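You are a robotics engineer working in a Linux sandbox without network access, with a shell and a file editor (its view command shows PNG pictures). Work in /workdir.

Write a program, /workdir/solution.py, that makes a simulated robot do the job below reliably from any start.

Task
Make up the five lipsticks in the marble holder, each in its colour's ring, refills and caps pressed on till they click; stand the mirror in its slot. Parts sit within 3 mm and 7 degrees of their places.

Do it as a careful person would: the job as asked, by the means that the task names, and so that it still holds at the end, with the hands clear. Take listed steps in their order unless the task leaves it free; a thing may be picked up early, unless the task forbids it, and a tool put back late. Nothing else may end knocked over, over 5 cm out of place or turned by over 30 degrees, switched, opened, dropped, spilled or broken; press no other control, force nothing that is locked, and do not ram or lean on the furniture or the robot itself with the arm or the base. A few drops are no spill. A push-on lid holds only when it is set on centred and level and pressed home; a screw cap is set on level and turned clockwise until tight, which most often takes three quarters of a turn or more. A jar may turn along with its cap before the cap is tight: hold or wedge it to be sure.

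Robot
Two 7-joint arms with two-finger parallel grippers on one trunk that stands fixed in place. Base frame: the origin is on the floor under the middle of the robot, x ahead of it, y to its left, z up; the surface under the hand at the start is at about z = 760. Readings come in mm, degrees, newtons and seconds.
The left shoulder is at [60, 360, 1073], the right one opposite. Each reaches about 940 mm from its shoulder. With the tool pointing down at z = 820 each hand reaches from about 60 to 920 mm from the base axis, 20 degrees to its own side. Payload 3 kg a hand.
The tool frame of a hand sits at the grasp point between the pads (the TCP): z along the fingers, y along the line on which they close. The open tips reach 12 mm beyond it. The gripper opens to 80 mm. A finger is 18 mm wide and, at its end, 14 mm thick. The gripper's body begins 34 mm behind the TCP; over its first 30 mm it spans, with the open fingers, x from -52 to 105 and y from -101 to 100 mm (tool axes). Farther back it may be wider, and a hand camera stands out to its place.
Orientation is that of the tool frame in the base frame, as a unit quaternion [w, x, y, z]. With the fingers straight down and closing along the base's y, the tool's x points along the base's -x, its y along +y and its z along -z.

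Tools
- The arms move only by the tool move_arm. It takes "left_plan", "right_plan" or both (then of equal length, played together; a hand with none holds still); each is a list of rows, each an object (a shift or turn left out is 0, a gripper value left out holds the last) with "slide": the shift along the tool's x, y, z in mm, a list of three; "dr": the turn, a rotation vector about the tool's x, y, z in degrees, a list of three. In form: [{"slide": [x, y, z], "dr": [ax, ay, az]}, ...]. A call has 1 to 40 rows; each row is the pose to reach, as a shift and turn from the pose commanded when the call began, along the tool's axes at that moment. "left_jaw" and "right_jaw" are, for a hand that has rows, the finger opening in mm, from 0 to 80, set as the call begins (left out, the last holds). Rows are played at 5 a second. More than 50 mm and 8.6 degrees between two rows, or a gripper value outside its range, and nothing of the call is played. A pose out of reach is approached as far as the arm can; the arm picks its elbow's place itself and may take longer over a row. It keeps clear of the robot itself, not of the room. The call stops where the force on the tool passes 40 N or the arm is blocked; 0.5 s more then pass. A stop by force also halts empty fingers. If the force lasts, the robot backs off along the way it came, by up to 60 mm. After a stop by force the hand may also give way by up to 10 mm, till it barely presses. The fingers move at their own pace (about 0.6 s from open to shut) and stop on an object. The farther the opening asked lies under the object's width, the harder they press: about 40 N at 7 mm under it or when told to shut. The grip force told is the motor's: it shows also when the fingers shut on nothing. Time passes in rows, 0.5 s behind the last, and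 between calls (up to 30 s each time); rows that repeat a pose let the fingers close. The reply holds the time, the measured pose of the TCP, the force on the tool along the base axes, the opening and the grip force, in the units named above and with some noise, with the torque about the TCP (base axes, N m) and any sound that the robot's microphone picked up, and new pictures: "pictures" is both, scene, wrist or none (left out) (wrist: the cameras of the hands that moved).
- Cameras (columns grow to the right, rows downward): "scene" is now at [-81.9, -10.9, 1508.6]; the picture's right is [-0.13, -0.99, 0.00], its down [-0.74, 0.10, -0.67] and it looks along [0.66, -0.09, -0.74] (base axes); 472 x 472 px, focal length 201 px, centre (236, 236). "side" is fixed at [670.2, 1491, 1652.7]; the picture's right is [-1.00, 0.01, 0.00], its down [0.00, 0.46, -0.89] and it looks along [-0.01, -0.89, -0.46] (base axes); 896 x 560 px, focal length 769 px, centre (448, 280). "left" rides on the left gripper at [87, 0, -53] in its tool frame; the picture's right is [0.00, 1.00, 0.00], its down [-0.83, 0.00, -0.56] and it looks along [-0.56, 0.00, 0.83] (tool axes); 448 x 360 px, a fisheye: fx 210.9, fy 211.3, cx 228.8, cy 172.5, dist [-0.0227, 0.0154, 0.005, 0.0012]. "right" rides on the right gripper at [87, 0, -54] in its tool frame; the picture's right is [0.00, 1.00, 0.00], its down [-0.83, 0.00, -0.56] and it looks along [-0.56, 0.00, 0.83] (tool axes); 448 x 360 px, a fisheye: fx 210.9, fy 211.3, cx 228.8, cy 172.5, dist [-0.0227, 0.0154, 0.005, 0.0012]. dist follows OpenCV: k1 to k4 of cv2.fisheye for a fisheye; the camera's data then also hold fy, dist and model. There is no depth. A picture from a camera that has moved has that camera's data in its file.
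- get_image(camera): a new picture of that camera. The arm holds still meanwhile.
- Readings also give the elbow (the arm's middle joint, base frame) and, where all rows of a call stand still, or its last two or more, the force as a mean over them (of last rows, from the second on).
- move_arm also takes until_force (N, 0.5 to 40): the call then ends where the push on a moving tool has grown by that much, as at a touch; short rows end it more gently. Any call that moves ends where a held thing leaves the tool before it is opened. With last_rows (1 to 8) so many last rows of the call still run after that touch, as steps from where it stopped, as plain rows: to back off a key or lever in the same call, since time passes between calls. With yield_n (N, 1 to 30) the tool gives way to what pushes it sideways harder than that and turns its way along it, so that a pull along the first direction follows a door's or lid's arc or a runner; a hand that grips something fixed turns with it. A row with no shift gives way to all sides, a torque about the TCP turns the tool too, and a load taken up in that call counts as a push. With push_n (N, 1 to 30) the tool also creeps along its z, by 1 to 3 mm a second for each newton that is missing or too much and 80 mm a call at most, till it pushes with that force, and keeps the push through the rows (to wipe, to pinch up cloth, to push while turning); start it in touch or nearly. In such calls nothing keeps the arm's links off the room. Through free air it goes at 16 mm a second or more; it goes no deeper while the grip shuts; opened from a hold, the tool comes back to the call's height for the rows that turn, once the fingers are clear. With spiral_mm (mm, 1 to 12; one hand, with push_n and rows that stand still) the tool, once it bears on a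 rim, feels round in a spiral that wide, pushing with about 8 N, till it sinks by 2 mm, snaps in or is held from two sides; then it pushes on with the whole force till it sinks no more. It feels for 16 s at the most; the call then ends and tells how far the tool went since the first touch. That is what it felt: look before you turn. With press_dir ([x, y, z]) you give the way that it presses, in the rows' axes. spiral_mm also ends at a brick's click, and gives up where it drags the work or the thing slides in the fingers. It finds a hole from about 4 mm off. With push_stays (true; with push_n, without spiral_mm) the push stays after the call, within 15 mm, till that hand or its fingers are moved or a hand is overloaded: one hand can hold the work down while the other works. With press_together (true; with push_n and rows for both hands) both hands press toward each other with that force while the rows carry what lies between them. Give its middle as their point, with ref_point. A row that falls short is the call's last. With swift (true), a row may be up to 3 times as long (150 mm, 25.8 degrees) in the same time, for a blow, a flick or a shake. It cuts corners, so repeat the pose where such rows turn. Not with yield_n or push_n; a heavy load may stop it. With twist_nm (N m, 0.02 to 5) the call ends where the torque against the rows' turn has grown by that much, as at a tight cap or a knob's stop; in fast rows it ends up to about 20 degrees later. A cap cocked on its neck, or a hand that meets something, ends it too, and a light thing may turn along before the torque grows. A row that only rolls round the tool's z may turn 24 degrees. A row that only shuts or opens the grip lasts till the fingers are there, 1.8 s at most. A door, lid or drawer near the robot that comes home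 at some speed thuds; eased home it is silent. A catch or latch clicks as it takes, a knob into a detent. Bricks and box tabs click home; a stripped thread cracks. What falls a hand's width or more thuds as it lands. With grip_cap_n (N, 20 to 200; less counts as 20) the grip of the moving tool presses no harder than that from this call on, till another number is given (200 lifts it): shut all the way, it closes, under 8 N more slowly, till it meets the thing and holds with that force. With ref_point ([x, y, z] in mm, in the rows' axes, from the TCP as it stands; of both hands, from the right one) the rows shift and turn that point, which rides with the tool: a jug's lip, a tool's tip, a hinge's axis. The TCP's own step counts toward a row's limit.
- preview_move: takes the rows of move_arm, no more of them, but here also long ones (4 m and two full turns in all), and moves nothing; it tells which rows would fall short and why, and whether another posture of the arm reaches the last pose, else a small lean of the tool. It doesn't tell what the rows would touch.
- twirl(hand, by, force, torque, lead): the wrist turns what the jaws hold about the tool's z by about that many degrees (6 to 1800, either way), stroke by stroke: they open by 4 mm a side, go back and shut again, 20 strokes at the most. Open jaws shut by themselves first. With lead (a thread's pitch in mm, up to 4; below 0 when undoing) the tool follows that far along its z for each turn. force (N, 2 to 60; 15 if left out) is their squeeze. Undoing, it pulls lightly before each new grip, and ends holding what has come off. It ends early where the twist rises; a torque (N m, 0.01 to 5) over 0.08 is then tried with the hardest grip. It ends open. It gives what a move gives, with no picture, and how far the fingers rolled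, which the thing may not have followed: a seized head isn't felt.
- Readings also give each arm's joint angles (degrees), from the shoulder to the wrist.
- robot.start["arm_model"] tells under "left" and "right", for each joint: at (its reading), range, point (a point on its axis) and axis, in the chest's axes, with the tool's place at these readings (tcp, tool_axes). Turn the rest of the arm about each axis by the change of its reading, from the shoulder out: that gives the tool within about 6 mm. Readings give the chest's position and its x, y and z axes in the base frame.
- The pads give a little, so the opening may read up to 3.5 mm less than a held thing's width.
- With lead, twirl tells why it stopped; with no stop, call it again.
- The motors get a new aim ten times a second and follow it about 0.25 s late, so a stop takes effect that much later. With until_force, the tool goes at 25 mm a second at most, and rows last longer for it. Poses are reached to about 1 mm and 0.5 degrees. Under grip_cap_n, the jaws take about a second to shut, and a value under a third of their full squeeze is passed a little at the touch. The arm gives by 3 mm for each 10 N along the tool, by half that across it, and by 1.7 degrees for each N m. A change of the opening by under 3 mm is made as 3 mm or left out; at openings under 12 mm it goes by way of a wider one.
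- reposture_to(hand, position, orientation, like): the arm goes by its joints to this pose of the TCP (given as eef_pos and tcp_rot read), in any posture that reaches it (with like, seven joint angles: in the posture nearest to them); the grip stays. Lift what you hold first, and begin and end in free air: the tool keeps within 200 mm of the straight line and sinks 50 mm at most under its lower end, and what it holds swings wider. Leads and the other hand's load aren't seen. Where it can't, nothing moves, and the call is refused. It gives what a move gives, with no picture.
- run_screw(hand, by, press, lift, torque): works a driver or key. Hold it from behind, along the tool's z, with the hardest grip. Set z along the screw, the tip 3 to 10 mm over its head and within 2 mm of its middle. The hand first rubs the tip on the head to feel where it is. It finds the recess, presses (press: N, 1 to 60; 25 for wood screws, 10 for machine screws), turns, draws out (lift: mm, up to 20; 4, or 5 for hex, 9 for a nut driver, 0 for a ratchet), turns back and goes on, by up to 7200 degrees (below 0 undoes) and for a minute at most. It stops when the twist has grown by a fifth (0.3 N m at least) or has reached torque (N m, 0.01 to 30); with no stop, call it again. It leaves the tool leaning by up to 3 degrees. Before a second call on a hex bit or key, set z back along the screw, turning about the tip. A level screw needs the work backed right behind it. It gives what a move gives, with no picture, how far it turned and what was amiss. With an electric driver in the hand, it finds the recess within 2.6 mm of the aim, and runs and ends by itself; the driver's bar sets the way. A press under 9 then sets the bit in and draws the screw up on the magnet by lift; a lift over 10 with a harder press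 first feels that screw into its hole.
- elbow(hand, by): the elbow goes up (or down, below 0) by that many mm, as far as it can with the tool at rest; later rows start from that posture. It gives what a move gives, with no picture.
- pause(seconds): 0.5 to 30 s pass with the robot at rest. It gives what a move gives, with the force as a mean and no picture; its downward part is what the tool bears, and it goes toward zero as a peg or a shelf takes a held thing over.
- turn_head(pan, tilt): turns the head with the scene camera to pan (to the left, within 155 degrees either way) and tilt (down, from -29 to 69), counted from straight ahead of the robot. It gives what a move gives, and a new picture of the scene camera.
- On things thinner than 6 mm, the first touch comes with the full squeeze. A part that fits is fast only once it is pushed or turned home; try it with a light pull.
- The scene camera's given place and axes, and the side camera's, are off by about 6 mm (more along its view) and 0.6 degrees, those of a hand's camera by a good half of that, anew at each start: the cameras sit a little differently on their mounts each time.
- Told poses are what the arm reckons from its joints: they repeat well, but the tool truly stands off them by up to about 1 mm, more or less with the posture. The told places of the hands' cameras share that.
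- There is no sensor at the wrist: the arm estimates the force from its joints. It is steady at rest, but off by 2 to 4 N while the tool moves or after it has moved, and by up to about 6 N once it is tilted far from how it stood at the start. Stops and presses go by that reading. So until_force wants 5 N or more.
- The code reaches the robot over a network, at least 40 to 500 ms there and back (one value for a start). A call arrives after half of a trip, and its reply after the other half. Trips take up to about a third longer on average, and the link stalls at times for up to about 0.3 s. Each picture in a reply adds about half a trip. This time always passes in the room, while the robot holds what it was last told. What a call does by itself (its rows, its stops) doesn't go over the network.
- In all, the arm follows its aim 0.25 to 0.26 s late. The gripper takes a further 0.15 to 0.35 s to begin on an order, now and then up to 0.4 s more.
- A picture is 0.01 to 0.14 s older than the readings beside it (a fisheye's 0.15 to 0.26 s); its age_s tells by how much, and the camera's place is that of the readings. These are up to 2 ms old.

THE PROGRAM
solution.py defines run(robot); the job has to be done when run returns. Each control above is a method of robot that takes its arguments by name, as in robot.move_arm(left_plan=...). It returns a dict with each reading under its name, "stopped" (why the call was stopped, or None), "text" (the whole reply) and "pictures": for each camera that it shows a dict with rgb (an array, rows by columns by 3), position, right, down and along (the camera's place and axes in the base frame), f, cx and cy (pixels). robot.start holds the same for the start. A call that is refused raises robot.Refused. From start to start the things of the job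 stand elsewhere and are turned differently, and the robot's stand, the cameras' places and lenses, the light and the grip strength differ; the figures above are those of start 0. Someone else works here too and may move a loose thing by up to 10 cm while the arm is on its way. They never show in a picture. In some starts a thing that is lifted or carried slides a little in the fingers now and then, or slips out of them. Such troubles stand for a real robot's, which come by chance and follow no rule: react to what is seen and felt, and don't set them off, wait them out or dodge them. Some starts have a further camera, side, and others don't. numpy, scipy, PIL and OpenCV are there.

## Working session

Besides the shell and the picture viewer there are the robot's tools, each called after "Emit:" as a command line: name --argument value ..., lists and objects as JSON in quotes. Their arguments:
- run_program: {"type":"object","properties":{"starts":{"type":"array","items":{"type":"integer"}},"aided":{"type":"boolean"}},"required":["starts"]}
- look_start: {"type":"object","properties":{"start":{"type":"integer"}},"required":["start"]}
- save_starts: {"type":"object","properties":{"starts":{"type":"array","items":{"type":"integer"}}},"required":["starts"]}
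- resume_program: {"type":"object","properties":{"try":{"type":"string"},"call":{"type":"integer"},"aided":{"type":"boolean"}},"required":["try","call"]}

Start 0 reads:
clock: 0.0
left_eef_pos: [478.6, 80.9, 1076.0]
left_tcp_rot: [0.0, 0.0, 1.0, 0.0]
left_contact_force: [0.0, 0.0, 0.0]
left_moment: [0.0, 0.0, 0.0]
left_opening: 80.0
left_finger_force: 0.0
left_joint angles: [27.4, -7.8, 6.1, 126.8, 0.9, 60.9, 33.0]
left_elbow: [89.9, 335.0, 1397.0]
right_eef_pos: [537.1, -336.9, 1038.6]
right_tcp_rot: [0.0, 0.0, 1.0, 0.0]
right_contact_force: [0.0, 0.0, 0.0]
right_moment: [0.0, 0.0, 0.0]
right_opening: 80.0
right_finger_force: 0.0
right_joint angles: [1.9, -9.7, 0.8, 134.8, 0.2, 55.0, 2.6]
right_elbow: [88.1, -358.0, 1398.1]
chest position: [0.0, 0.0, 1073.0]
chest axes: [[1.0, 0.0, 0.0], [0.0, 1.0, 0.0], [0.0, 0.0, 1.0]]
head pan, tilt: [-7.6, 47.9]
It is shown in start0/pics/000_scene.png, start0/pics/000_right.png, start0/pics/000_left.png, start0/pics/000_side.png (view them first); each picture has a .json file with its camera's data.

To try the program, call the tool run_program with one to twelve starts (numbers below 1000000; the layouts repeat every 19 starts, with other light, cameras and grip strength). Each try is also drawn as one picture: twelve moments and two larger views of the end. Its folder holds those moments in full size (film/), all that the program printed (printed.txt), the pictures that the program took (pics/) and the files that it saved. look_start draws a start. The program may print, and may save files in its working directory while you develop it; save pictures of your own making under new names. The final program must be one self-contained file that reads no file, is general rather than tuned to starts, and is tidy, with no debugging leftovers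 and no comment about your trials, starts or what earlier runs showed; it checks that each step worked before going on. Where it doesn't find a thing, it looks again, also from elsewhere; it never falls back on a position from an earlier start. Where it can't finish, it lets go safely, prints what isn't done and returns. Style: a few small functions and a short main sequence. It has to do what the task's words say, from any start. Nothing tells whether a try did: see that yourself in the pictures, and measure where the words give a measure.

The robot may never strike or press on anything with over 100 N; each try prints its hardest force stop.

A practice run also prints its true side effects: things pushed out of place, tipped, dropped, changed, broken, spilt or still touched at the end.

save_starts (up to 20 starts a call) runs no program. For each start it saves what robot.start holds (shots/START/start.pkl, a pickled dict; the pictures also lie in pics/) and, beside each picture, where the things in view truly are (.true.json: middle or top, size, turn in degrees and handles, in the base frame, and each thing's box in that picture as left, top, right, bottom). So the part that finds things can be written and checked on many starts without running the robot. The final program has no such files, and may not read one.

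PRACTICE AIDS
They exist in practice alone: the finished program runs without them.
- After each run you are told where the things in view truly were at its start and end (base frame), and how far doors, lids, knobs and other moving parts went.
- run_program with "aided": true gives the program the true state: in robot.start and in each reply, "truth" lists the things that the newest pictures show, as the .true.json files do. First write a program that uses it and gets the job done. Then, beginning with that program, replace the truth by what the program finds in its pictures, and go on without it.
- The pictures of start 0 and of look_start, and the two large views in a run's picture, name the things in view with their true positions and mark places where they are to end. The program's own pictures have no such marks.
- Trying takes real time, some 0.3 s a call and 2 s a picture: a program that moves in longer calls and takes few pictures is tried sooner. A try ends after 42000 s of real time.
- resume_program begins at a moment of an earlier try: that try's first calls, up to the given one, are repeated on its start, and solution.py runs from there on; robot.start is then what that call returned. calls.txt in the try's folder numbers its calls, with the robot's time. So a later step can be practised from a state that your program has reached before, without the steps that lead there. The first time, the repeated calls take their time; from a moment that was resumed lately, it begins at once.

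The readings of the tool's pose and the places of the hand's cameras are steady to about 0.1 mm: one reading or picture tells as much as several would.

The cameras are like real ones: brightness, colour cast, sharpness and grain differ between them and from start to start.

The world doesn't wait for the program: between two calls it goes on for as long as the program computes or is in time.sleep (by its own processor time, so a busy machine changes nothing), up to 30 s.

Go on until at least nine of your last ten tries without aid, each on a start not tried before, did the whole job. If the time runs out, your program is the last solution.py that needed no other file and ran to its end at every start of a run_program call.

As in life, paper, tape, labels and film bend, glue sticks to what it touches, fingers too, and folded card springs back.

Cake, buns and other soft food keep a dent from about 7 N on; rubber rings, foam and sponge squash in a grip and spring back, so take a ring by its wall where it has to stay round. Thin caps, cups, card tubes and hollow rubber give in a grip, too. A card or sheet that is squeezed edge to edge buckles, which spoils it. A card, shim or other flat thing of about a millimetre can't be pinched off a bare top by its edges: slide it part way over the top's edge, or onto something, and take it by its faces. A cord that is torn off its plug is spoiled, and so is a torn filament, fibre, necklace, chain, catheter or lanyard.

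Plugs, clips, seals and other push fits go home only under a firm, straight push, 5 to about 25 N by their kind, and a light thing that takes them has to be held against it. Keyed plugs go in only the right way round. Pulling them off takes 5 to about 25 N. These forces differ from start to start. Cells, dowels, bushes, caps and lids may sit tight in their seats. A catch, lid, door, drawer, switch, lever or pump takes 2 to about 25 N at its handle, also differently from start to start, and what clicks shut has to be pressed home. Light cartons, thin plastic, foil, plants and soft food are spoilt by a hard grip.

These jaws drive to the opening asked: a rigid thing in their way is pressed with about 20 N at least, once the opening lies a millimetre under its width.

```bash
cd /workdir && ls -laR . | head -50 && cat start0/pics/*.json
```

```text
.:
total 16
drwxr-xr-x  4 agent agent 4096 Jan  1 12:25 .
drwxr-xr-x 22 root  root  4096 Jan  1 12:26 ..
drwxr-xr-x  2 agent agent 4096 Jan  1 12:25 pics
drwxr-xr-x  3 agent agent 4096 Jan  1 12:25 start0

./pics:
total 8
drwxr-xr-x 2 agent agent 4096 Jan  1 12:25 .
drwxr-xr-x 4 agent agent 4096 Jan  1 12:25 ..

./start0:
total 12
drwxr-xr-x 3 agent agent 4096 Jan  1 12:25 .
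drwxr-xr-x 4 agent agent 4096 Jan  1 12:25 ..
drwxr-xr-x 2 agent agent 4096 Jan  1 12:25 pics

./start0/pics:
total 1672
drwxr-xr-x 2 agent agent   4096 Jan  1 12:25 .
drwxr-xr-x 3 agent agent   4096 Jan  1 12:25 ..
-rw-r--r-- 1 agent agent    267 Jan  1  1970 000_left.json
-rw-r--r-- 1 agent agent 242473 Jan  1  1970 000_left.png
-rw-r--r-- 1 agent agent    271 Jan  1  1970 000_right.json
-rw-r--r-- 1 agent agent 260498 Jan  1  1970 000_right.png
-rw-r--r-- 1 agent agent    195 Jan  1  1970 000_scene.json
-rw-r--r-- 1 agent agent 361243 Jan  1  1970 000_scene.png
-rw-r--r-- 1 agent agent    192 Jan  1  1970 000_side.json
-rw-r--r-- 1 agent agent 811686 Jan  1  1970 000_side.png
{"position": [391.7, 82.1, 1129.9], "right": [-0.0002, 1.0, -0.0007], "down": [0.8266, 0.0006, 0.563], "along": [0.563, -0.0005, -0.8266], "f": 210.9, "cx": 228.8, "cy": 172.5, "fy": 211.3, "dist": [-0.0227, 0.0154, 0.005, 0.0012], "model": "fisheye", "age_s": 0.188}{"position": [451.2, -337.3, 1092.1], "right": [-0.0005, 1.0, -0.0008], "down": [0.8269, 0.0009, 0.5624], "along": [0.5624, -0.0005, -0.8269], "f": 210.9, "cx": 228.8, "cy": 172.5, "fy": 211.3, "dist": [-0.0227, 0.0154, 0.005, 0.0012], "model": "fisheye", "age_s": 0.216}{"position": [-81.9, -10.9, 1508.6], "right": [-0.1322, -0.9912, 0.0], "down": [-0.7358, 0.0981, -0.67], "along": [0.6642, -0.0886, -0.7423], "f": 201.3, "cx": 236.0, "cy": 236.0, "age_s": 0.045}{"position": [670.2, 1491.0, 1652.7], "right": [-1.0, 0.0078, 0.0], "down": [0.0035, 0.4558, -0.8901], "along": [-0.0069, -0.89, -0.4558], "f": 769.3, "cx": 448.0, "cy": 280.0, "age_s": 0.082}
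```

View /workdir/start0/pics/000_scene.png

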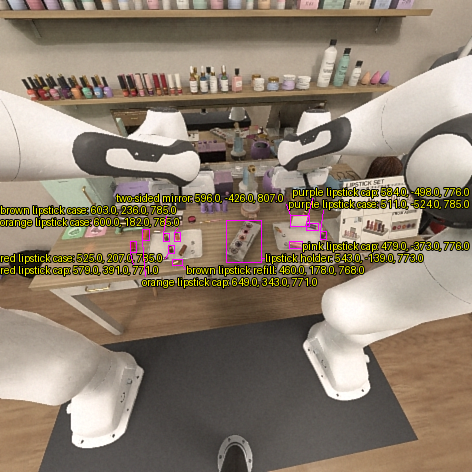

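View /workdir/start0/pics/000_right.png

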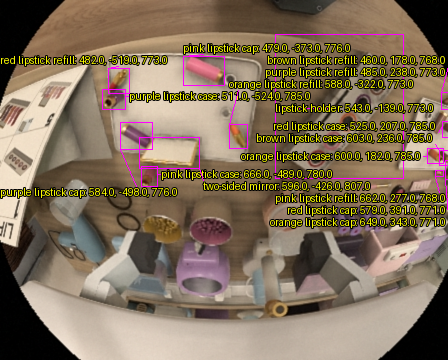

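View /workdir/start0/pics/000_left.png

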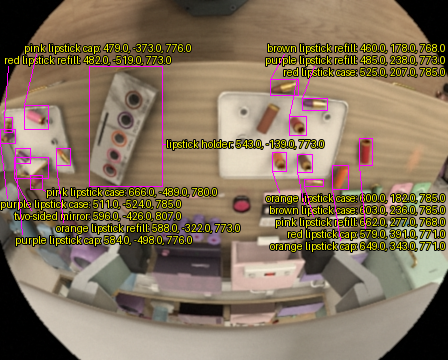

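View /workdir/start0/pics/000_side.png

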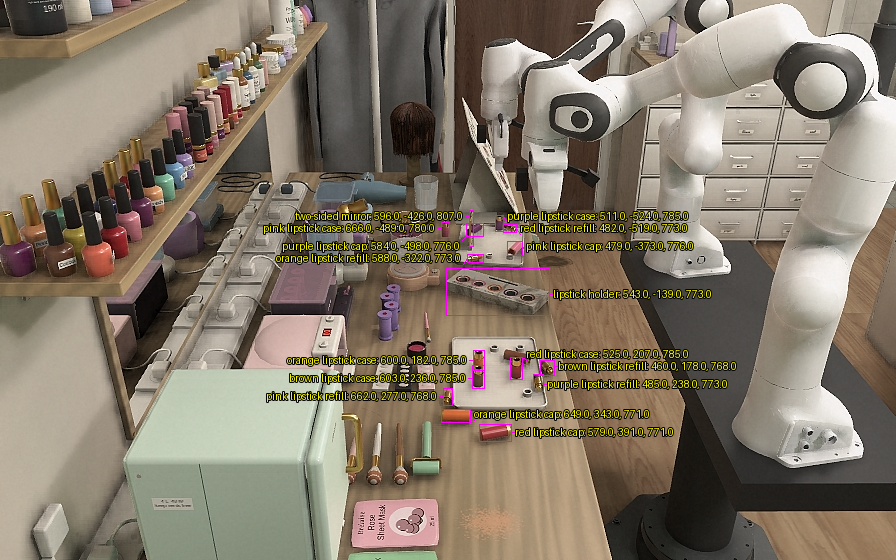

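Emit:
save_starts --starts '[0,1,2,3,4,5,6,7,8,9,10,11,12,13,14,15,16,17,18]'

```text
shots/0: start.pkl, pics/000_scene.true.json, pics/000_right.true.json, pics/000_left.true.json, pics/000_side.true.json
shots/1: start.pkl, pics/000_scene.true.json, pics/000_right.true.json, pics/000_left.true.json, pics/000_side.true.json
shots/2: start.pkl, pics/000_scene.true.json, pics/000_right.true.json, pics/000_left.true.json, pics/000_side.true.json
shots/3: start.pkl, pics/000_scene.true.json, pics/000_right.true.json, pics/000_left.true.json, pics/000_side.true.json
shots/4: start.pkl, pics/000_scene.true.json, pics/000_right.true.json, pics/000_left.true.json, pics/000_side.true.json
shots/5: start.pkl, pics/000_scene.true.json, pics/000_right.true.json, pics/000_left.true.json, pics/000_side.true.json
shots/6: start.pkl, pics/000_scene.true.json, pics/000_right.true.json, pics/000_left.true.json, pics/000_side.true.json
shots/7: start.pkl, pics/000_scene.true.json, pics/000_right.true.json, pics/000_left.true.json, pics/000_side.true.json
shots/8: start.pkl, pics/000_scene.true.json, pics/000_right.true.json, pics/000_left.true.json, pics/000_side.true.json
shots/9: start.pkl, pics/000_scene.true.json, pics/000_right.true.json, pics/000_left.true.json, pics/000_side.true.json
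shots/10: start.pkl, pics/000_scene.true.json, pics/000_right.true.json, pics/000_left.true.json, pics/000_side.true.json
shots/11: start.pkl, pics/000_scene.true.json, pics/000_right.true.json, pics/000_left.true.json, pics/000_side.true.json
shots/12: start.pkl, pics/000_scene.true.json, pics/000_right.true.json, pics/000_left.true.json, pics/000_side.true.json
shots/13: start.pkl, pics/000_scene.true.json, pics/000_right.true.json, pics/000_left.true.json, pics/000_side.true.json
shots/14: start.pkl, pics/000_scene.true.json, pics/000_right.true.json, pics/000_left.true.json, pics/000_side.true.json
shots/15: start.pkl, pics/000_scene.true.json, pics/000_right.true.json, pics/000_left.true.json, pics/000_side.true.json
shots/16: start.pkl, pics/000_scene.true.json, pics/000_right.true.json, pics/000_left.true.json, pics/000_side.true.json
shots/17: start.pkl, pics/000_scene.true.json, pics/000_right.true.json, pics/000_left.true.json, pics/000_side.true.json
shots/18: start.pkl, pics/000_scene.true.json, pics/000_right.true.json, pics/000_left.true.json, pics/000_side.true.json
```

```bash
cd /workdir; nproc; free -g; python3 -c "import cv2, numpy, scipy, sys; print(cv2.__version__, numpy.__version__, scipy.__version__, sys.version)"; pip list 2>/dev/null | head -50
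```

```text
2
               total        used        free      shared  buff/cache   available
Mem:               3           0           3           0           0           3
Swap:              0           0           0
4.12.0 2.3.5 1.16.1 3.13.15 (main, Aug  5 2026, 12:25:43) [GCC 15.3.0]
```

```bash
cd /workdir && ls shots/0/pics; cat shots/0/pics/000_right.true.json; echo; python3 -c "
import pickle
s=pickle.load(open('shots/0/start.pkl','rb'))
for k,v in s.items():
    if k=='pictures':
        for c,p in v.items(): print(c,{a:(b if a!='rgb' else b.shape) for a,b in p.items()})
    else: print(k,v)
"
```

```text
000_left.json
000_left.png
000_left.true.json
000_right.json
000_right.png
000_right.true.json
000_scene.json
000_scene.png
000_scene.true.json
000_side.json
000_side.png
000_side.true.json
{"time_s": 0.0, "things": [{"name": "lipstick holder", "centre": [543.0, -139.0, 773.0], "size": [235.0, 85.0, 26.0], "yaw": 148.0, "tilt": 0, "foot_top_z": [760.0, 786.0], "box": [275, 34, 403, 178]}, {"name": "red lipstick case", "centre": [525.0, 207.0, 785.0], "size": [22.0, 22.0, 41.0], "yaw": -147.0, "tilt": 0, "foot_top_z": [765.0, 806.0], "box": [442, 121, 459, 137]}, {"name": "pink lipstick case", "centre": [666.0, -489.0, 780.0], "size": [22.0, 22.0, 41.0], "yaw": -96.0, "tilt": 0, "foot_top_z": [760.0, 801.0], "box": [141, 166, 157, 186]}, {"name": "orange lipstick case", "centre": [600.0, 182.0, 785.0], "size": [22.0, 22.0, 41.0], "yaw": -158.0, "tilt": 0, "foot_top_z": [765.0, 806.0], "box": [427, 148, 443, 163]}, {"name": "purple lipstick case", "centre": [511.0, -524.0, 785.0], "size": [22.0, 22.0, 41.0], "yaw": 88.0, "tilt": 0, "foot_top_z": [765.0, 806.0], "box": [102, 89, 125, 109]}, {"name": "brown lipstick case", "centre": [603.0, 236.0, 785.0], "size":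 [22.0, 22.0, 41.0], "yaw": 25.0, "tilt": 0, "foot_top_z": [765.0, 806.0], "box": [439, 150, 452, 165]}, {"name": "two-sided mirror", "centre": [596.0, -426.0, 807.0], "size": [80.0, 5.0, 85.0], "yaw": -96.0, "tilt": 0, "foot_top_z": [765.0, 850.0], "box": [139, 137, 199, 168]}, {"name": "red lipstick refill", "centre": [482.0, -519.0, 773.0], "size": [16.0, 16.0, 46.0], "yaw": 40.0, "tilt": 90, "foot_top_z": [763.0, 783.0], "box": [108, 68, 129, 93]}, {"name": "pink lipstick refill", "centre": [662.0, 277.0, 768.0], "size": [16.0, 16.0, 46.0], "yaw": -9.0, "tilt": 90, "foot_top_z": [758.0, 778.0], "box": [435, 170, 443, 176]}, {"name": "orange lipstick refill", "centre": [588.0, -322.0, 773.0], "size": [16.0, 16.0, 46.0], "yaw": -61.0, "tilt": 90, "foot_top_z": [762.0, 784.0], "box": [229, 124, 247, 148]}, {"name": "purple lipstick refill", "centre": [485.0, 238.0, 773.0], "size": [16.0, 16.0, 46.0], "yaw": 2.0, "tilt": 90, "foot_top_z": [763.0, 783.0], "box": [452, 109, 464, 120]}, {"name": "brown lipstick refill", "centre": [460.0, 178.0, 768.0], "size": [16.0, 16.0, 46.0], "yaw": -159.0, "tilt": 90, "foot_top_z": [758.0, 778.0], "box": [441, 92, 457, 109]}, {"name": "red lipstick cap", "centre": [579.0, 391.0, 771.0], "size": [22.0, 22.0, 54.0], "yaw": -163.0, "tilt": 90, "foot_top_z": [760.0, 782.0], "box": [461, 140, 470, 160]}, {"name": "pink lipstick cap", "centre": [479.0, -373.0, 776.0], "size": [22.0, 22.0, 54.0], "yaw": 63.0, "tilt": 90, "foot_top_z": [765.0, 787.0], "box": [183, 56, 224, 85]}, {"name": "orange lipstick cap", "centre": [649.0, 343.0, 771.0], "size": [22.0, 22.0, 54.0], "yaw": 86.0, "tilt": 90, "foot_top_z": [760.0, 783.0], "box": [445, 160, 458, 179]}, {"name": "purple lipstick cap", "centre": [584.0, -498.0, 776.0], "size": [22.0, 22.0, 54.0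], "yaw": -125.0, "tilt": 90, "foot_top_z": [765.0, 787.0], "box": [120, 122, 152, 149]}]}
stopped None
text clock: 0.0
left_eef_pos: [478.6, 80.9, 1076.0]
left_tcp_rot: [0.0, 0.0, 1.0, 0.0]
left_contact_force: [0.0, 0.0, 0.0]
left_moment: [0.0, 0.0, 0.0]
left_opening: 80.0
left_finger_force: 0.0
left_joint angles: [27.4, -7.8, 6.1, 126.8, 0.9, 60.9, 33.0]
left_elbow: [89.9, 335.0, 1397.0]
right_eef_pos: [537.1, -336.9, 1038.6]
right_tcp_rot: [0.0, 0.0, 1.0, 0.0]
right_contact_force: [0.0, 0.0, 0.0]
right_moment: [0.0, 0.0, 0.0]
right_opening: 80.0
right_finger_force: 0.0
right_joint angles: [1.9, -9.7, 0.8, 134.8, 0.2, 55.0, 2.6]
right_elbow: [88.1, -358.0, 1398.1]
chest position: [0.0, 0.0, 1073.0]
chest axes: [[1.0, 0.0, 0.0], [0.0, 1.0, 0.0], [0.0, 0.0, 1.0]]
head pan, tilt: [-7.6, 47.9]
clock 0.0
left_eef_pos [478.6, 80.9, 1076.0]
left_tcp_rot [0.0, 0.0, 1.0, 0.0]
left_contact_force [0.0, 0.0, 0.0]
left_moment [0.0, 0.0, 0.0]
left_opening 80.0
left_finger_force 0.0
left_joint angles [27.4, -7.8, 6.1, 126.8, 0.9, 60.9, 33.0]
left_elbow [89.9, 335.0, 1397.0]
right_eef_pos [537.1, -336.9, 1038.6]
right_tcp_rot [0.0, 0.0, 1.0, 0.0]
right_contact_force [0.0, 0.0, 0.0]
right_moment [0.0, 0.0, 0.0]
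right_opening 80.0
right_finger_force 0.0
right_joint angles [1.9, -9.7, 0.8, 134.8, 0.2, 55.0, 2.6]
right_elbow [88.1, -358.0, 1398.1]
chest position [0.0, 0.0, 1073.0]
chest axes [[1.0, 0.0, 0.0], [0.0, 1.0, 0.0], [0.0, 0.0, 1.0]]
head pan, tilt [-7.6, 47.9]
scene {'position': array([ -81.9,  -10.9, 1508.6]), 'right': array([-0.1322, -0.9912,  0.    ]), 'down': array([-0.7358,  0.0981, -0.67  ]), 'along': array([ 0.6642, -0.0886, -0.7423]), 'f': 201.3, 'cx': 236.0, 'cy': 236.0, 'age_s': 0.045, 'rgb': (472, 472, 3)}
right {'position': array([ 451.2, -337.3, 1092.1]), 'right': array([-5.e-04,  1.e+00, -8.e-04]), 'down': array([0.8269, 0.0009, 0.5624]), 'along': array([ 5.624e-01, -5.000e-04, -8.269e-01]), 'f': 210.9, 'cx': 228.8, 'cy': 172.5, 'fy': 211.3, 'dist': array([-0.0227,  0.0154,  0.005 ,  0.0012]), 'model': 'fisheye', 'age_s': 0.216, 'rgb': (360, 448, 3)}
left {'position': array([ 391.7,   82.1, 1129.9]), 'right': array([-2.e-04,  1.e+00, -7.e-04]), 'down': array([8.266e-01, 6.000e-04, 5.630e-01]), 'along': array([ 5.630e-01, -5.000e-04, -8.266e-01]), 'f': 210.9, 'cx': 228.8, 'cy': 172.5, 'fy': 211.3, 'dist': array([-0.0227,  0.0154,  0.005 ,  0.0012]), 'model': 'fisheye', 'age_s': 0.188, 'rgb': (360, 448, 3)}
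side {'position': array([ 670.2, 1491. , 1652.7]), 'right': array([-1.    ,  0.0078,  0.    ]), 'down': array([ 0.0035,  0.4558, -0.8901]), 'along': array([-0.0069, -0.89  , -0.4558]), 'f': 769.3, 'cx': 448.0, 'cy': 280.0, 'age_s': 0.082, 'rgb': (560, 896, 3)}
arm_model {'left': {'at': [27.4, -7.8, 6.09, 126.82, 0.93, 60.91, 32.96], 'range': [[-164.0, 164.0], [-99.0, 99.0], [-164.0, 164.0], [6.0, 174.0], [-164.0, 164.0], [-33.0, 179.0], [-209.0, 119.0]], 'point': [[60.0, 360.0, 0.0], [60.0, 360.0, 0.0], [21.9, 379.7, 313.1], [90.0, 334.6, 324.2], [404.5, 129.0, 209.8], [404.5, 129.0, 209.8], [478.4, 81.1, 102.9]], 'axis': [[0.0, 0.0, -1.0], [0.4601, 0.8879, 0.0], [0.1206, -0.0625, -0.9907], [0.5508, 0.8345, 0.0144], [-0.7334, 0.4757, 0.4857], [0.5443, 0.8389, 0.0002], [-0.0007, 0.0001, 1.0]], 'slides': [False, False, False, False, False, False, False], 'tcp': [478.5, 81.0, 2.9], 'tool_axes': [[-1.0, 0.0002, -0.0007], [0.0002, 1.0, -0.0001], [0.0007, -0.0001, -1.0]]}, 'right': {'at': [1.92, -9.73, 0.81, 134.77, 0.16, 54.96, 2.62], 'range': [[-164.0, 164.0], [-99.0, 99.0], [-164.0, 164.0], [6.0, 174.0], [-164.0, 164.0], [-33.0, 179.0], [-209.0, 119.0]], 'point': [[60.0, -360.0, 0.0], [60.0, -360.0, 0.0], [6.6, -361.8, 311.5], [87.9, -357.9, 325.4], [449.2, -341.1, 172.4], [449.2, -341.1, 172.4], [537.1, -337.1, 65.4]], 'axis': [[0.0, 0.0, 1.0], [-0.0336, 0.9994, 0.0], [-0.1689, -0.0057, 0.9856], [-0.0474, 0.9989, -0.0024], [0.8178, 0.0375, -0.5742], [-0.0458, 0.999, 0.0], [-0.0002, 0.0, -1.0]], 'slides': [False, False, False, False, False, False, False], 'tcp': [537.1, -337.1, -34.6], 'tool_axes': [[-1.0, -0.0001, 0.0002], [-0.0001, 1.0, 0.0], [-0.0002, 0.0, -1.0]]}}
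```

Emit:
look_start --start 1

```text
clock: 0.0
left_eef_pos: [529.9, 237.0, 1055.0]
left_tcp_rot: [-0.001, 0.001, 1.0, 0.0]
left_contact_force: [0.0, 0.0, 0.0]
left_moment: [0.0, 0.0, 0.0]
left_opening: 80.0
left_finger_force: 0.0
left_joint angles: [8.2, -9.5, 6.2, 131.8, 1.3, 57.7, 13.6]
left_elbow: [86.9, 347.0, 1398.0]
right_eef_pos: [620.6, -239.7, 1070.0]
right_tcp_rot: [0.0, 0.0, 1.0, 0.0]
right_contact_force: [0.0, 0.0, 0.0]
right_moment: [0.0, 0.0, 0.0]
right_opening: 80.0
right_finger_force: 0.2
right_joint angles: [7.5, 4.4, 4.8, 113.1, -0.4, 62.4, 12.4]
right_elbow: [164.9, -339.1, 1381.9]
chest position: [0.1, -0.0, 1073.1]
chest axes: [[1.0, 0.0, 0.0], [0.0, 1.0, 0.0], [0.0, 0.0, 1.0]]
pictures: runs/002_start1/pics/000_scene.png, runs/002_start1/pics/000_right.png, runs/002_start1/pics/000_left.png, runs/002_start1/pics/000_side.png
```

```bash
cd /workdir && cat > truth.py <<'E'
import json,glob,sys
def things(s):
    d={}
    for f in sorted(glob.glob(f'shots/{s}/pics/*.true.json')):
        for t in json.load(open(f))['things']:
            d[t['name']]=t
    return d
if __name__=='__main__':
  for s in map(int,sys.argv[1:]):
    d=things(s)
    print('---',s,len(d))
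    for n in sorted(d,key=lambda n:(n.split()[-1],n)):
        t=d[n]; print('  ',n.ljust(26),t['centre'],t['size'],t['yaw'],t['tilt'],t['foot_top_z'],{k:v for k,v in t.items() if k not in('name','centre','size','yaw','tilt','foot_top_z','box')})
E
python3 truth.py 0 1 2 3 4 5
```

```text
--- 0 16
   orange lipstick cap        [649.0, 343.0, 771.0] [22.0, 22.0, 54.0] 86.0 90 [760.0, 783.0] {}
   pink lipstick cap          [479.0, -373.0, 776.0] [22.0, 22.0, 54.0] 63.0 90 [765.0, 787.0] {}
   purple lipstick cap        [584.0, -498.0, 776.0] [22.0, 22.0, 54.0] -125.0 90 [765.0, 787.0] {}
   red lipstick cap           [579.0, 391.0, 771.0] [22.0, 22.0, 54.0] -163.0 90 [760.0, 782.0] {}
   brown lipstick case        [603.0, 236.0, 785.0] [22.0, 22.0, 41.0] 25.0 0 [765.0, 806.0] {}
   orange lipstick case       [600.0, 182.0, 785.0] [22.0, 22.0, 41.0] -158.0 0 [765.0, 806.0] {}
   pink lipstick case         [666.0, -489.0, 780.0] [22.0, 22.0, 41.0] -96.0 0 [760.0, 801.0] {}
   purple lipstick case       [511.0, -524.0, 785.0] [22.0, 22.0, 41.0] 88.0 0 [765.0, 806.0] {}
   red lipstick case          [525.0, 207.0, 785.0] [22.0, 22.0, 41.0] -147.0 0 [765.0, 806.0] {}
   lipstick holder            [543.0, -139.0, 773.0] [235.0, 85.0, 26.0] 148.0 0 [760.0, 786.0] {}
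   two-sided mirror           [596.0, -426.0, 807.0] [80.0, 5.0, 85.0] -96.0 0 [765.0, 850.0] {}
   brown lipstick refill      [460.0, 178.0, 768.0] [16.0, 16.0, 46.0] -159.0 90 [758.0, 778.0] {}
   orange lipstick refill     [588.0, -322.0, 773.0] [16.0, 16.0, 46.0] -61.0 90 [762.0, 784.0] {}
   pink lipstick refill       [662.0, 277.0, 768.0] [16.0, 16.0, 46.0] -9.0 90 [758.0, 778.0] {}
   purple lipstick refill     [485.0, 238.0, 773.0] [16.0, 16.0, 46.0] 2.0 90 [763.0, 783.0] {}
   red lipstick refill        [482.0, -519.0, 773.0] [16.0, 16.0, 46.0] 40.0 90 [763.0, 783.0] {}
--- 1 16
   orange lipstick cap        [584.0, 398.0, 776.0] [22.0, 22.0, 54.0] 87.0 90 [765.0, 787.0] {}
   pink lipstick cap          [425.0, -369.0, 776.0] [22.0, 22.0, 54.0] 83.0 90 [765.0, 787.0] {}
   purple lipstick cap        [444.0, -275.0, 776.0] [22.0, 22.0, 54.0] -26.0 90 [765.0, 787.0] {}
   red lipstick cap           [459.0, 382.0, 776.0] [22.0, 22.0, 54.0] 105.0 90 [765.0, 787.0] {}
   brown lipstick case        [514.0, 427.0, 785.0] [22.0, 22.0, 41.0] -82.0 0 [765.0, 806.0] {}
   orange lipstick case       [562.0, 322.0, 785.0] [22.0, 22.0, 41.0] -132.0 0 [765.0, 806.0] {}
   pink lipstick case         [492.0, -275.0, 785.0] [22.0, 22.0, 41.0] -90.0 0 [765.0, 806.0] {}
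   purple lipstick case       [615.0, -273.0, 780.0] [22.0, 22.0, 41.0] 121.0 0 [760.0, 801.0] {}
   red lipstick case          [479.0, 478.0, 780.0] [22.0, 22.0, 41.0] -147.0 0 [760.0, 801.0] {}
   lipstick holder            [531.0, 23.0, 773.0] [235.0, 85.0, 26.0] -91.0 0 [760.0, 786.0] {}
   two-sided mirror           [547.0, -275.0, 807.0] [80.0, 5.0, 85.0] -90.0 0 [765.0, 850.0] {}
   brown lipstick refill      [525.0, 196.0, 768.0] [16.0, 16.0, 46.0] -90.0 90 [758.0, 778.0] {}
   orange lipstick refill     [525.0, -382.0, 773.0] [16.0, 16.0, 46.0] 84.0 90 [763.0, 783.0] {}
   pink lipstick refill       [408.0, 236.0, 768.0] [16.0, 16.0, 46.0] -174.0 90 [758.0, 778.0] {}
   purple lipstick refill     [405.0, 469.0, 768.0] [16.0, 16.0, 46.0] -124.0 90 [760.0, 776.0] {}
   red lipstick refill        [559.0, -169.0, 773.0] [16.0, 16.0, 46.0] 159.0 96 [762.0, 785.0] {}
--- 2 16
   orange lipstick cap        [401.0, 244.0, 771.0] [22.0, 22.0, 54.0] 75.0 90 [760.0, 782.0] {}
   pink lipstick cap          [465.0, -437.0, 776.0] [22.0, 22.0, 54.0] -6.0 90 [765.0, 787.0] {}
   purple lipstick cap        [448.0, -328.0, 776.0] [22.0, 22.0, 54.0] -109.0 90 [765.0, 787.0] {}
   red lipstick cap           [515.0, 363.0, 776.0] [22.0, 22.0, 54.0] -119.0 90 [765.0, 787.0] {}
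   brown lipstick case        [475.0, 302.0, 785.0] [22.0, 22.0, 41.0] 40.0 0 [765.0, 806.0] {}
   orange lipstick case       [464.0, 351.0, 785.0] [22.0, 22.0, 41.0] -172.0 0 [765.0, 806.0] {}
   pink lipstick case         [410.0, -280.0, 780.0] [22.0, 22.0, 41.0] -167.0 0 [760.0, 801.0] {}
   purple lipstick case       [501.0, -318.0, 785.0] [22.0, 22.0, 41.0] 138.0 0 [765.0, 806.0] {}
   red lipstick case          [473.0, 158.0, 780.0] [22.0, 22.0, 41.0] -27.0 0 [760.0, 801.0] {}
   lipstick holder            [507.0, 46.0, 773.0] [235.0, 85.0, 26.0] 164.0 0 [760.0, 786.0] {}
   two-sided mirror           [568.0, -330.0, 807.0] [80.0, 5.0, 85.0] -90.0 0 [765.0, 850.0] {}
   brown lipstick refill      [553.0, 159.0, 768.0] [16.0, 16.0, 46.0] -10.0 90 [760.0, 776.0] {}
   orange lipstick refill     [513.0, -364.0, 773.0] [16.0, 16.0, 46.0] 95.0 90 [763.0, 783.0] {}
   pink lipstick refill       [408.0, 402.0, 768.0] [16.0, 16.0, 46.0] -114.0 90 [760.0, 776.0] {}
   purple lipstick refill     [565.0, 378.0, 773.0] [16.0, 16.0, 46.0] 130.0 90 [765.0, 781.0] {}
   red lipstick refill        [630.0, -208.0, 768.0] [16.0, 16.0, 46.0] -35.0 90 [760.0, 776.0] {}
--- 3 16
   orange lipstick cap        [419.0, 328.0, 771.0] [22.0, 22.0, 54.0] 16.0 90 [760.0, 782.0] {}
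   pink lipstick cap          [540.0, -382.0, 776.0] [22.0, 22.0, 54.0] -92.0 90 [765.0, 787.0] {}
   purple lipstick cap        [467.0, -425.0, 776.0] [22.0, 22.0, 54.0] -52.0 90 [765.0, 787.0] {}
   red lipstick cap           [453.0, 241.0, 776.0] [22.0, 22.0, 54.0] 137.0 90 [765.0, 787.0] {}
   brown lipstick case        [495.0, 82.0, 785.0] [22.0, 22.0, 41.0] 38.0 0 [765.0, 806.0] {}
   orange lipstick case       [515.0, 211.0, 785.0] [22.0, 22.0, 41.0] -77.0 0 [765.0, 806.0] {}
   pink lipstick case         [409.0, -527.0, 780.0] [22.0, 22.0, 41.0] 139.0 0 [760.0, 801.0] {}
   purple lipstick case       [556.0, -540.0, 785.0] [22.0, 22.0, 41.0] -90.0 0 [765.0, 806.0] {}
   red lipstick case          [574.0, 216.0, 785.0] [22.0, 22.0, 41.0] -14.0 0 [765.0, 806.0] {}
   lipstick holder            [482.0, -136.0, 773.0] [235.0, 85.0, 26.0] 111.0 0 [760.0, 786.0] {}
   two-sided mirror           [568.0, -430.0, 807.0] [80.0, 5.0, 85.0] -90.0 0 [765.0, 850.0] {}
   brown lipstick refill      [408.0, 150.0, 768.0] [16.0, 16.0, 46.0] -100.0 90 [760.0, 776.0] {}
   orange lipstick refill     [456.0, -381.0, 773.0] [16.0, 16.0, 46.0] 58.0 90 [763.0, 783.0] {}
   pink lipstick refill       [582.0, 373.0, 768.0] [16.0, 16.0, 46.0] 150.0 90 [760.0, 776.0] {}
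   purple lipstick refill     [409.0, 52.0, 768.0] [16.0, 16.0, 46.0] 176.0 90 [760.0, 776.0] {}
   red lipstick refill        [541.0, -294.0, 768.0] [16.0, 16.0, 46.0] -88.0 90 [758.0, 778.0] {}
--- 4 16
   orange lipstick cap        [531.0, 95.0, 771.0] [22.0, 22.0, 54.0] 167.0 90 [760.0, 782.0] {}
   pink lipstick cap          [502.0, -452.0, 771.0] [22.0, 22.0, 54.0] -4.0 90 [759.0, 783.0] {}
   purple lipstick cap        [728.0, -425.0, 771.0] [22.0, 22.0, 54.0] -95.0 90 [760.0, 782.0] {}
   red lipstick cap           [615.0, 198.0, 776.0] [22.0, 22.0, 54.0] 162.0 90 [765.0, 787.0] {}
   brown lipstick case        [572.0, 194.0, 785.0] [22.0, 22.0, 41.0] 21.0 0 [765.0, 806.0] {}
   orange lipstick case       [650.0, 263.0, 785.0] [22.0, 22.0, 41.0] 61.0 0 [765.0, 806.0] {}
   pink lipstick case         [717.0, -247.0, 780.0] [22.0, 22.0, 41.0] -1.0 0 [760.0, 801.0] {}
   purple lipstick case       [554.0, -359.0, 785.0] [22.0, 22.0, 41.0] 12.0 0 [765.0, 806.0] {}
   red lipstick case          [596.0, 339.0, 785.0] [22.0, 22.0, 41.0] -166.0 0 [765.0, 806.0] {}
   lipstick holder            [588.0, -66.0, 773.0] [235.0, 85.0, 26.0] 86.0 0 [760.0, 786.0] {}
   two-sided mirror           [668.0, -380.0, 807.0] [80.0, 5.0, 85.0] -90.0 0 [765.0, 850.0] {}
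   brown lipstick refill      [737.0, 355.0, 768.0] [16.0, 16.0, 46.0] -66.0 90 [760.0, 776.0] {}
   orange lipstick refill     [498.0, -487.0, 768.0] [16.0, 16.0, 46.0] 89.0 90 [758.0, 778.0] {}
   pink lipstick refill       [511.0, 178.0, 768.0] [16.0, 16.0, 46.0] -103.0 90 [760.0, 776.0] {}
   purple lipstick refill     [653.0, 375.0, 768.0] [16.0, 16.0, 46.0] 0.0 90 [760.0, 776.0] {}
   red lipstick refill        [497.0, -393.0, 768.0] [16.0, 16.0, 46.0] 135.0 90 [760.0, 776.0] {}
--- 5 16
   orange lipstick cap        [508.0, 148.0, 776.0] [22.0, 22.0, 54.0] -161.0 90 [765.0, 787.0] {}
   pink lipstick cap          [520.0, -454.0, 776.0] [22.0, 22.0, 54.0] 135.0 90 [765.0, 787.0] {}
   purple lipstick cap        [582.0, -457.0, 771.0] [22.0, 22.0, 54.0] 83.0 90 [760.0, 782.0] {}
   red lipstick cap           [510.0, 291.0, 792.0] [22.0, 22.0, 54.0] -90.0 0 [765.0, 819.0] {}
   brown lipstick case        [459.0, 376.0, 780.0] [22.0, 22.0, 41.0] 29.0 0 [760.0, 801.0] {}
   orange lipstick case       [416.0, 271.0, 785.0] [22.0, 22.0, 41.0] 141.0 0 [765.0, 806.0] {}
   pink lipstick case         [477.0, -241.0, 780.0] [22.0, 22.0, 41.0] -162.0 0 [760.0, 801.0] {}
   purple lipstick case       [427.0, -285.0, 785.0] [22.0, 22.0, 41.0] -84.0 0 [765.0, 806.0] {}
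   red lipstick case          [467.0, 193.0, 785.0] [22.0, 22.0, 41.0] -123.0 0 [765.0, 806.0] {}
   lipstick holder            [460.0, -14.0, 773.0] [235.0, 85.0, 26.0] 16.0 0 [760.0, 786.0] {}
   two-sided mirror           [518.0, -380.0, 807.0] [80.0, 5.0, 85.0] -90.0 0 [765.0, 850.0] {}
   brown lipstick refill      [427.0, 132.0, 773.0] [16.0, 16.0, 46.0] 130.0 90 [763.0, 783.0] {}
   orange lipstick refill     [399.0, -333.0, 773.0] [16.0, 16.0, 46.0] -54.0 90 [763.0, 783.0] {}
   pink lipstick refill       [499.0, 113.0, 773.0] [16.0, 16.0, 46.0] 50.0 90 [762.0, 784.0] {}
   purple lipstick refill     [570.0, 268.0, 768.0] [16.0, 16.0, 46.0] -1.0 90 [758.0, 778.0] {}
   red lipstick refill        [433.0, -338.0, 773.0] [16.0, 16.0, 46.0] 20.0 90 [763.0, 783.0] {}
```

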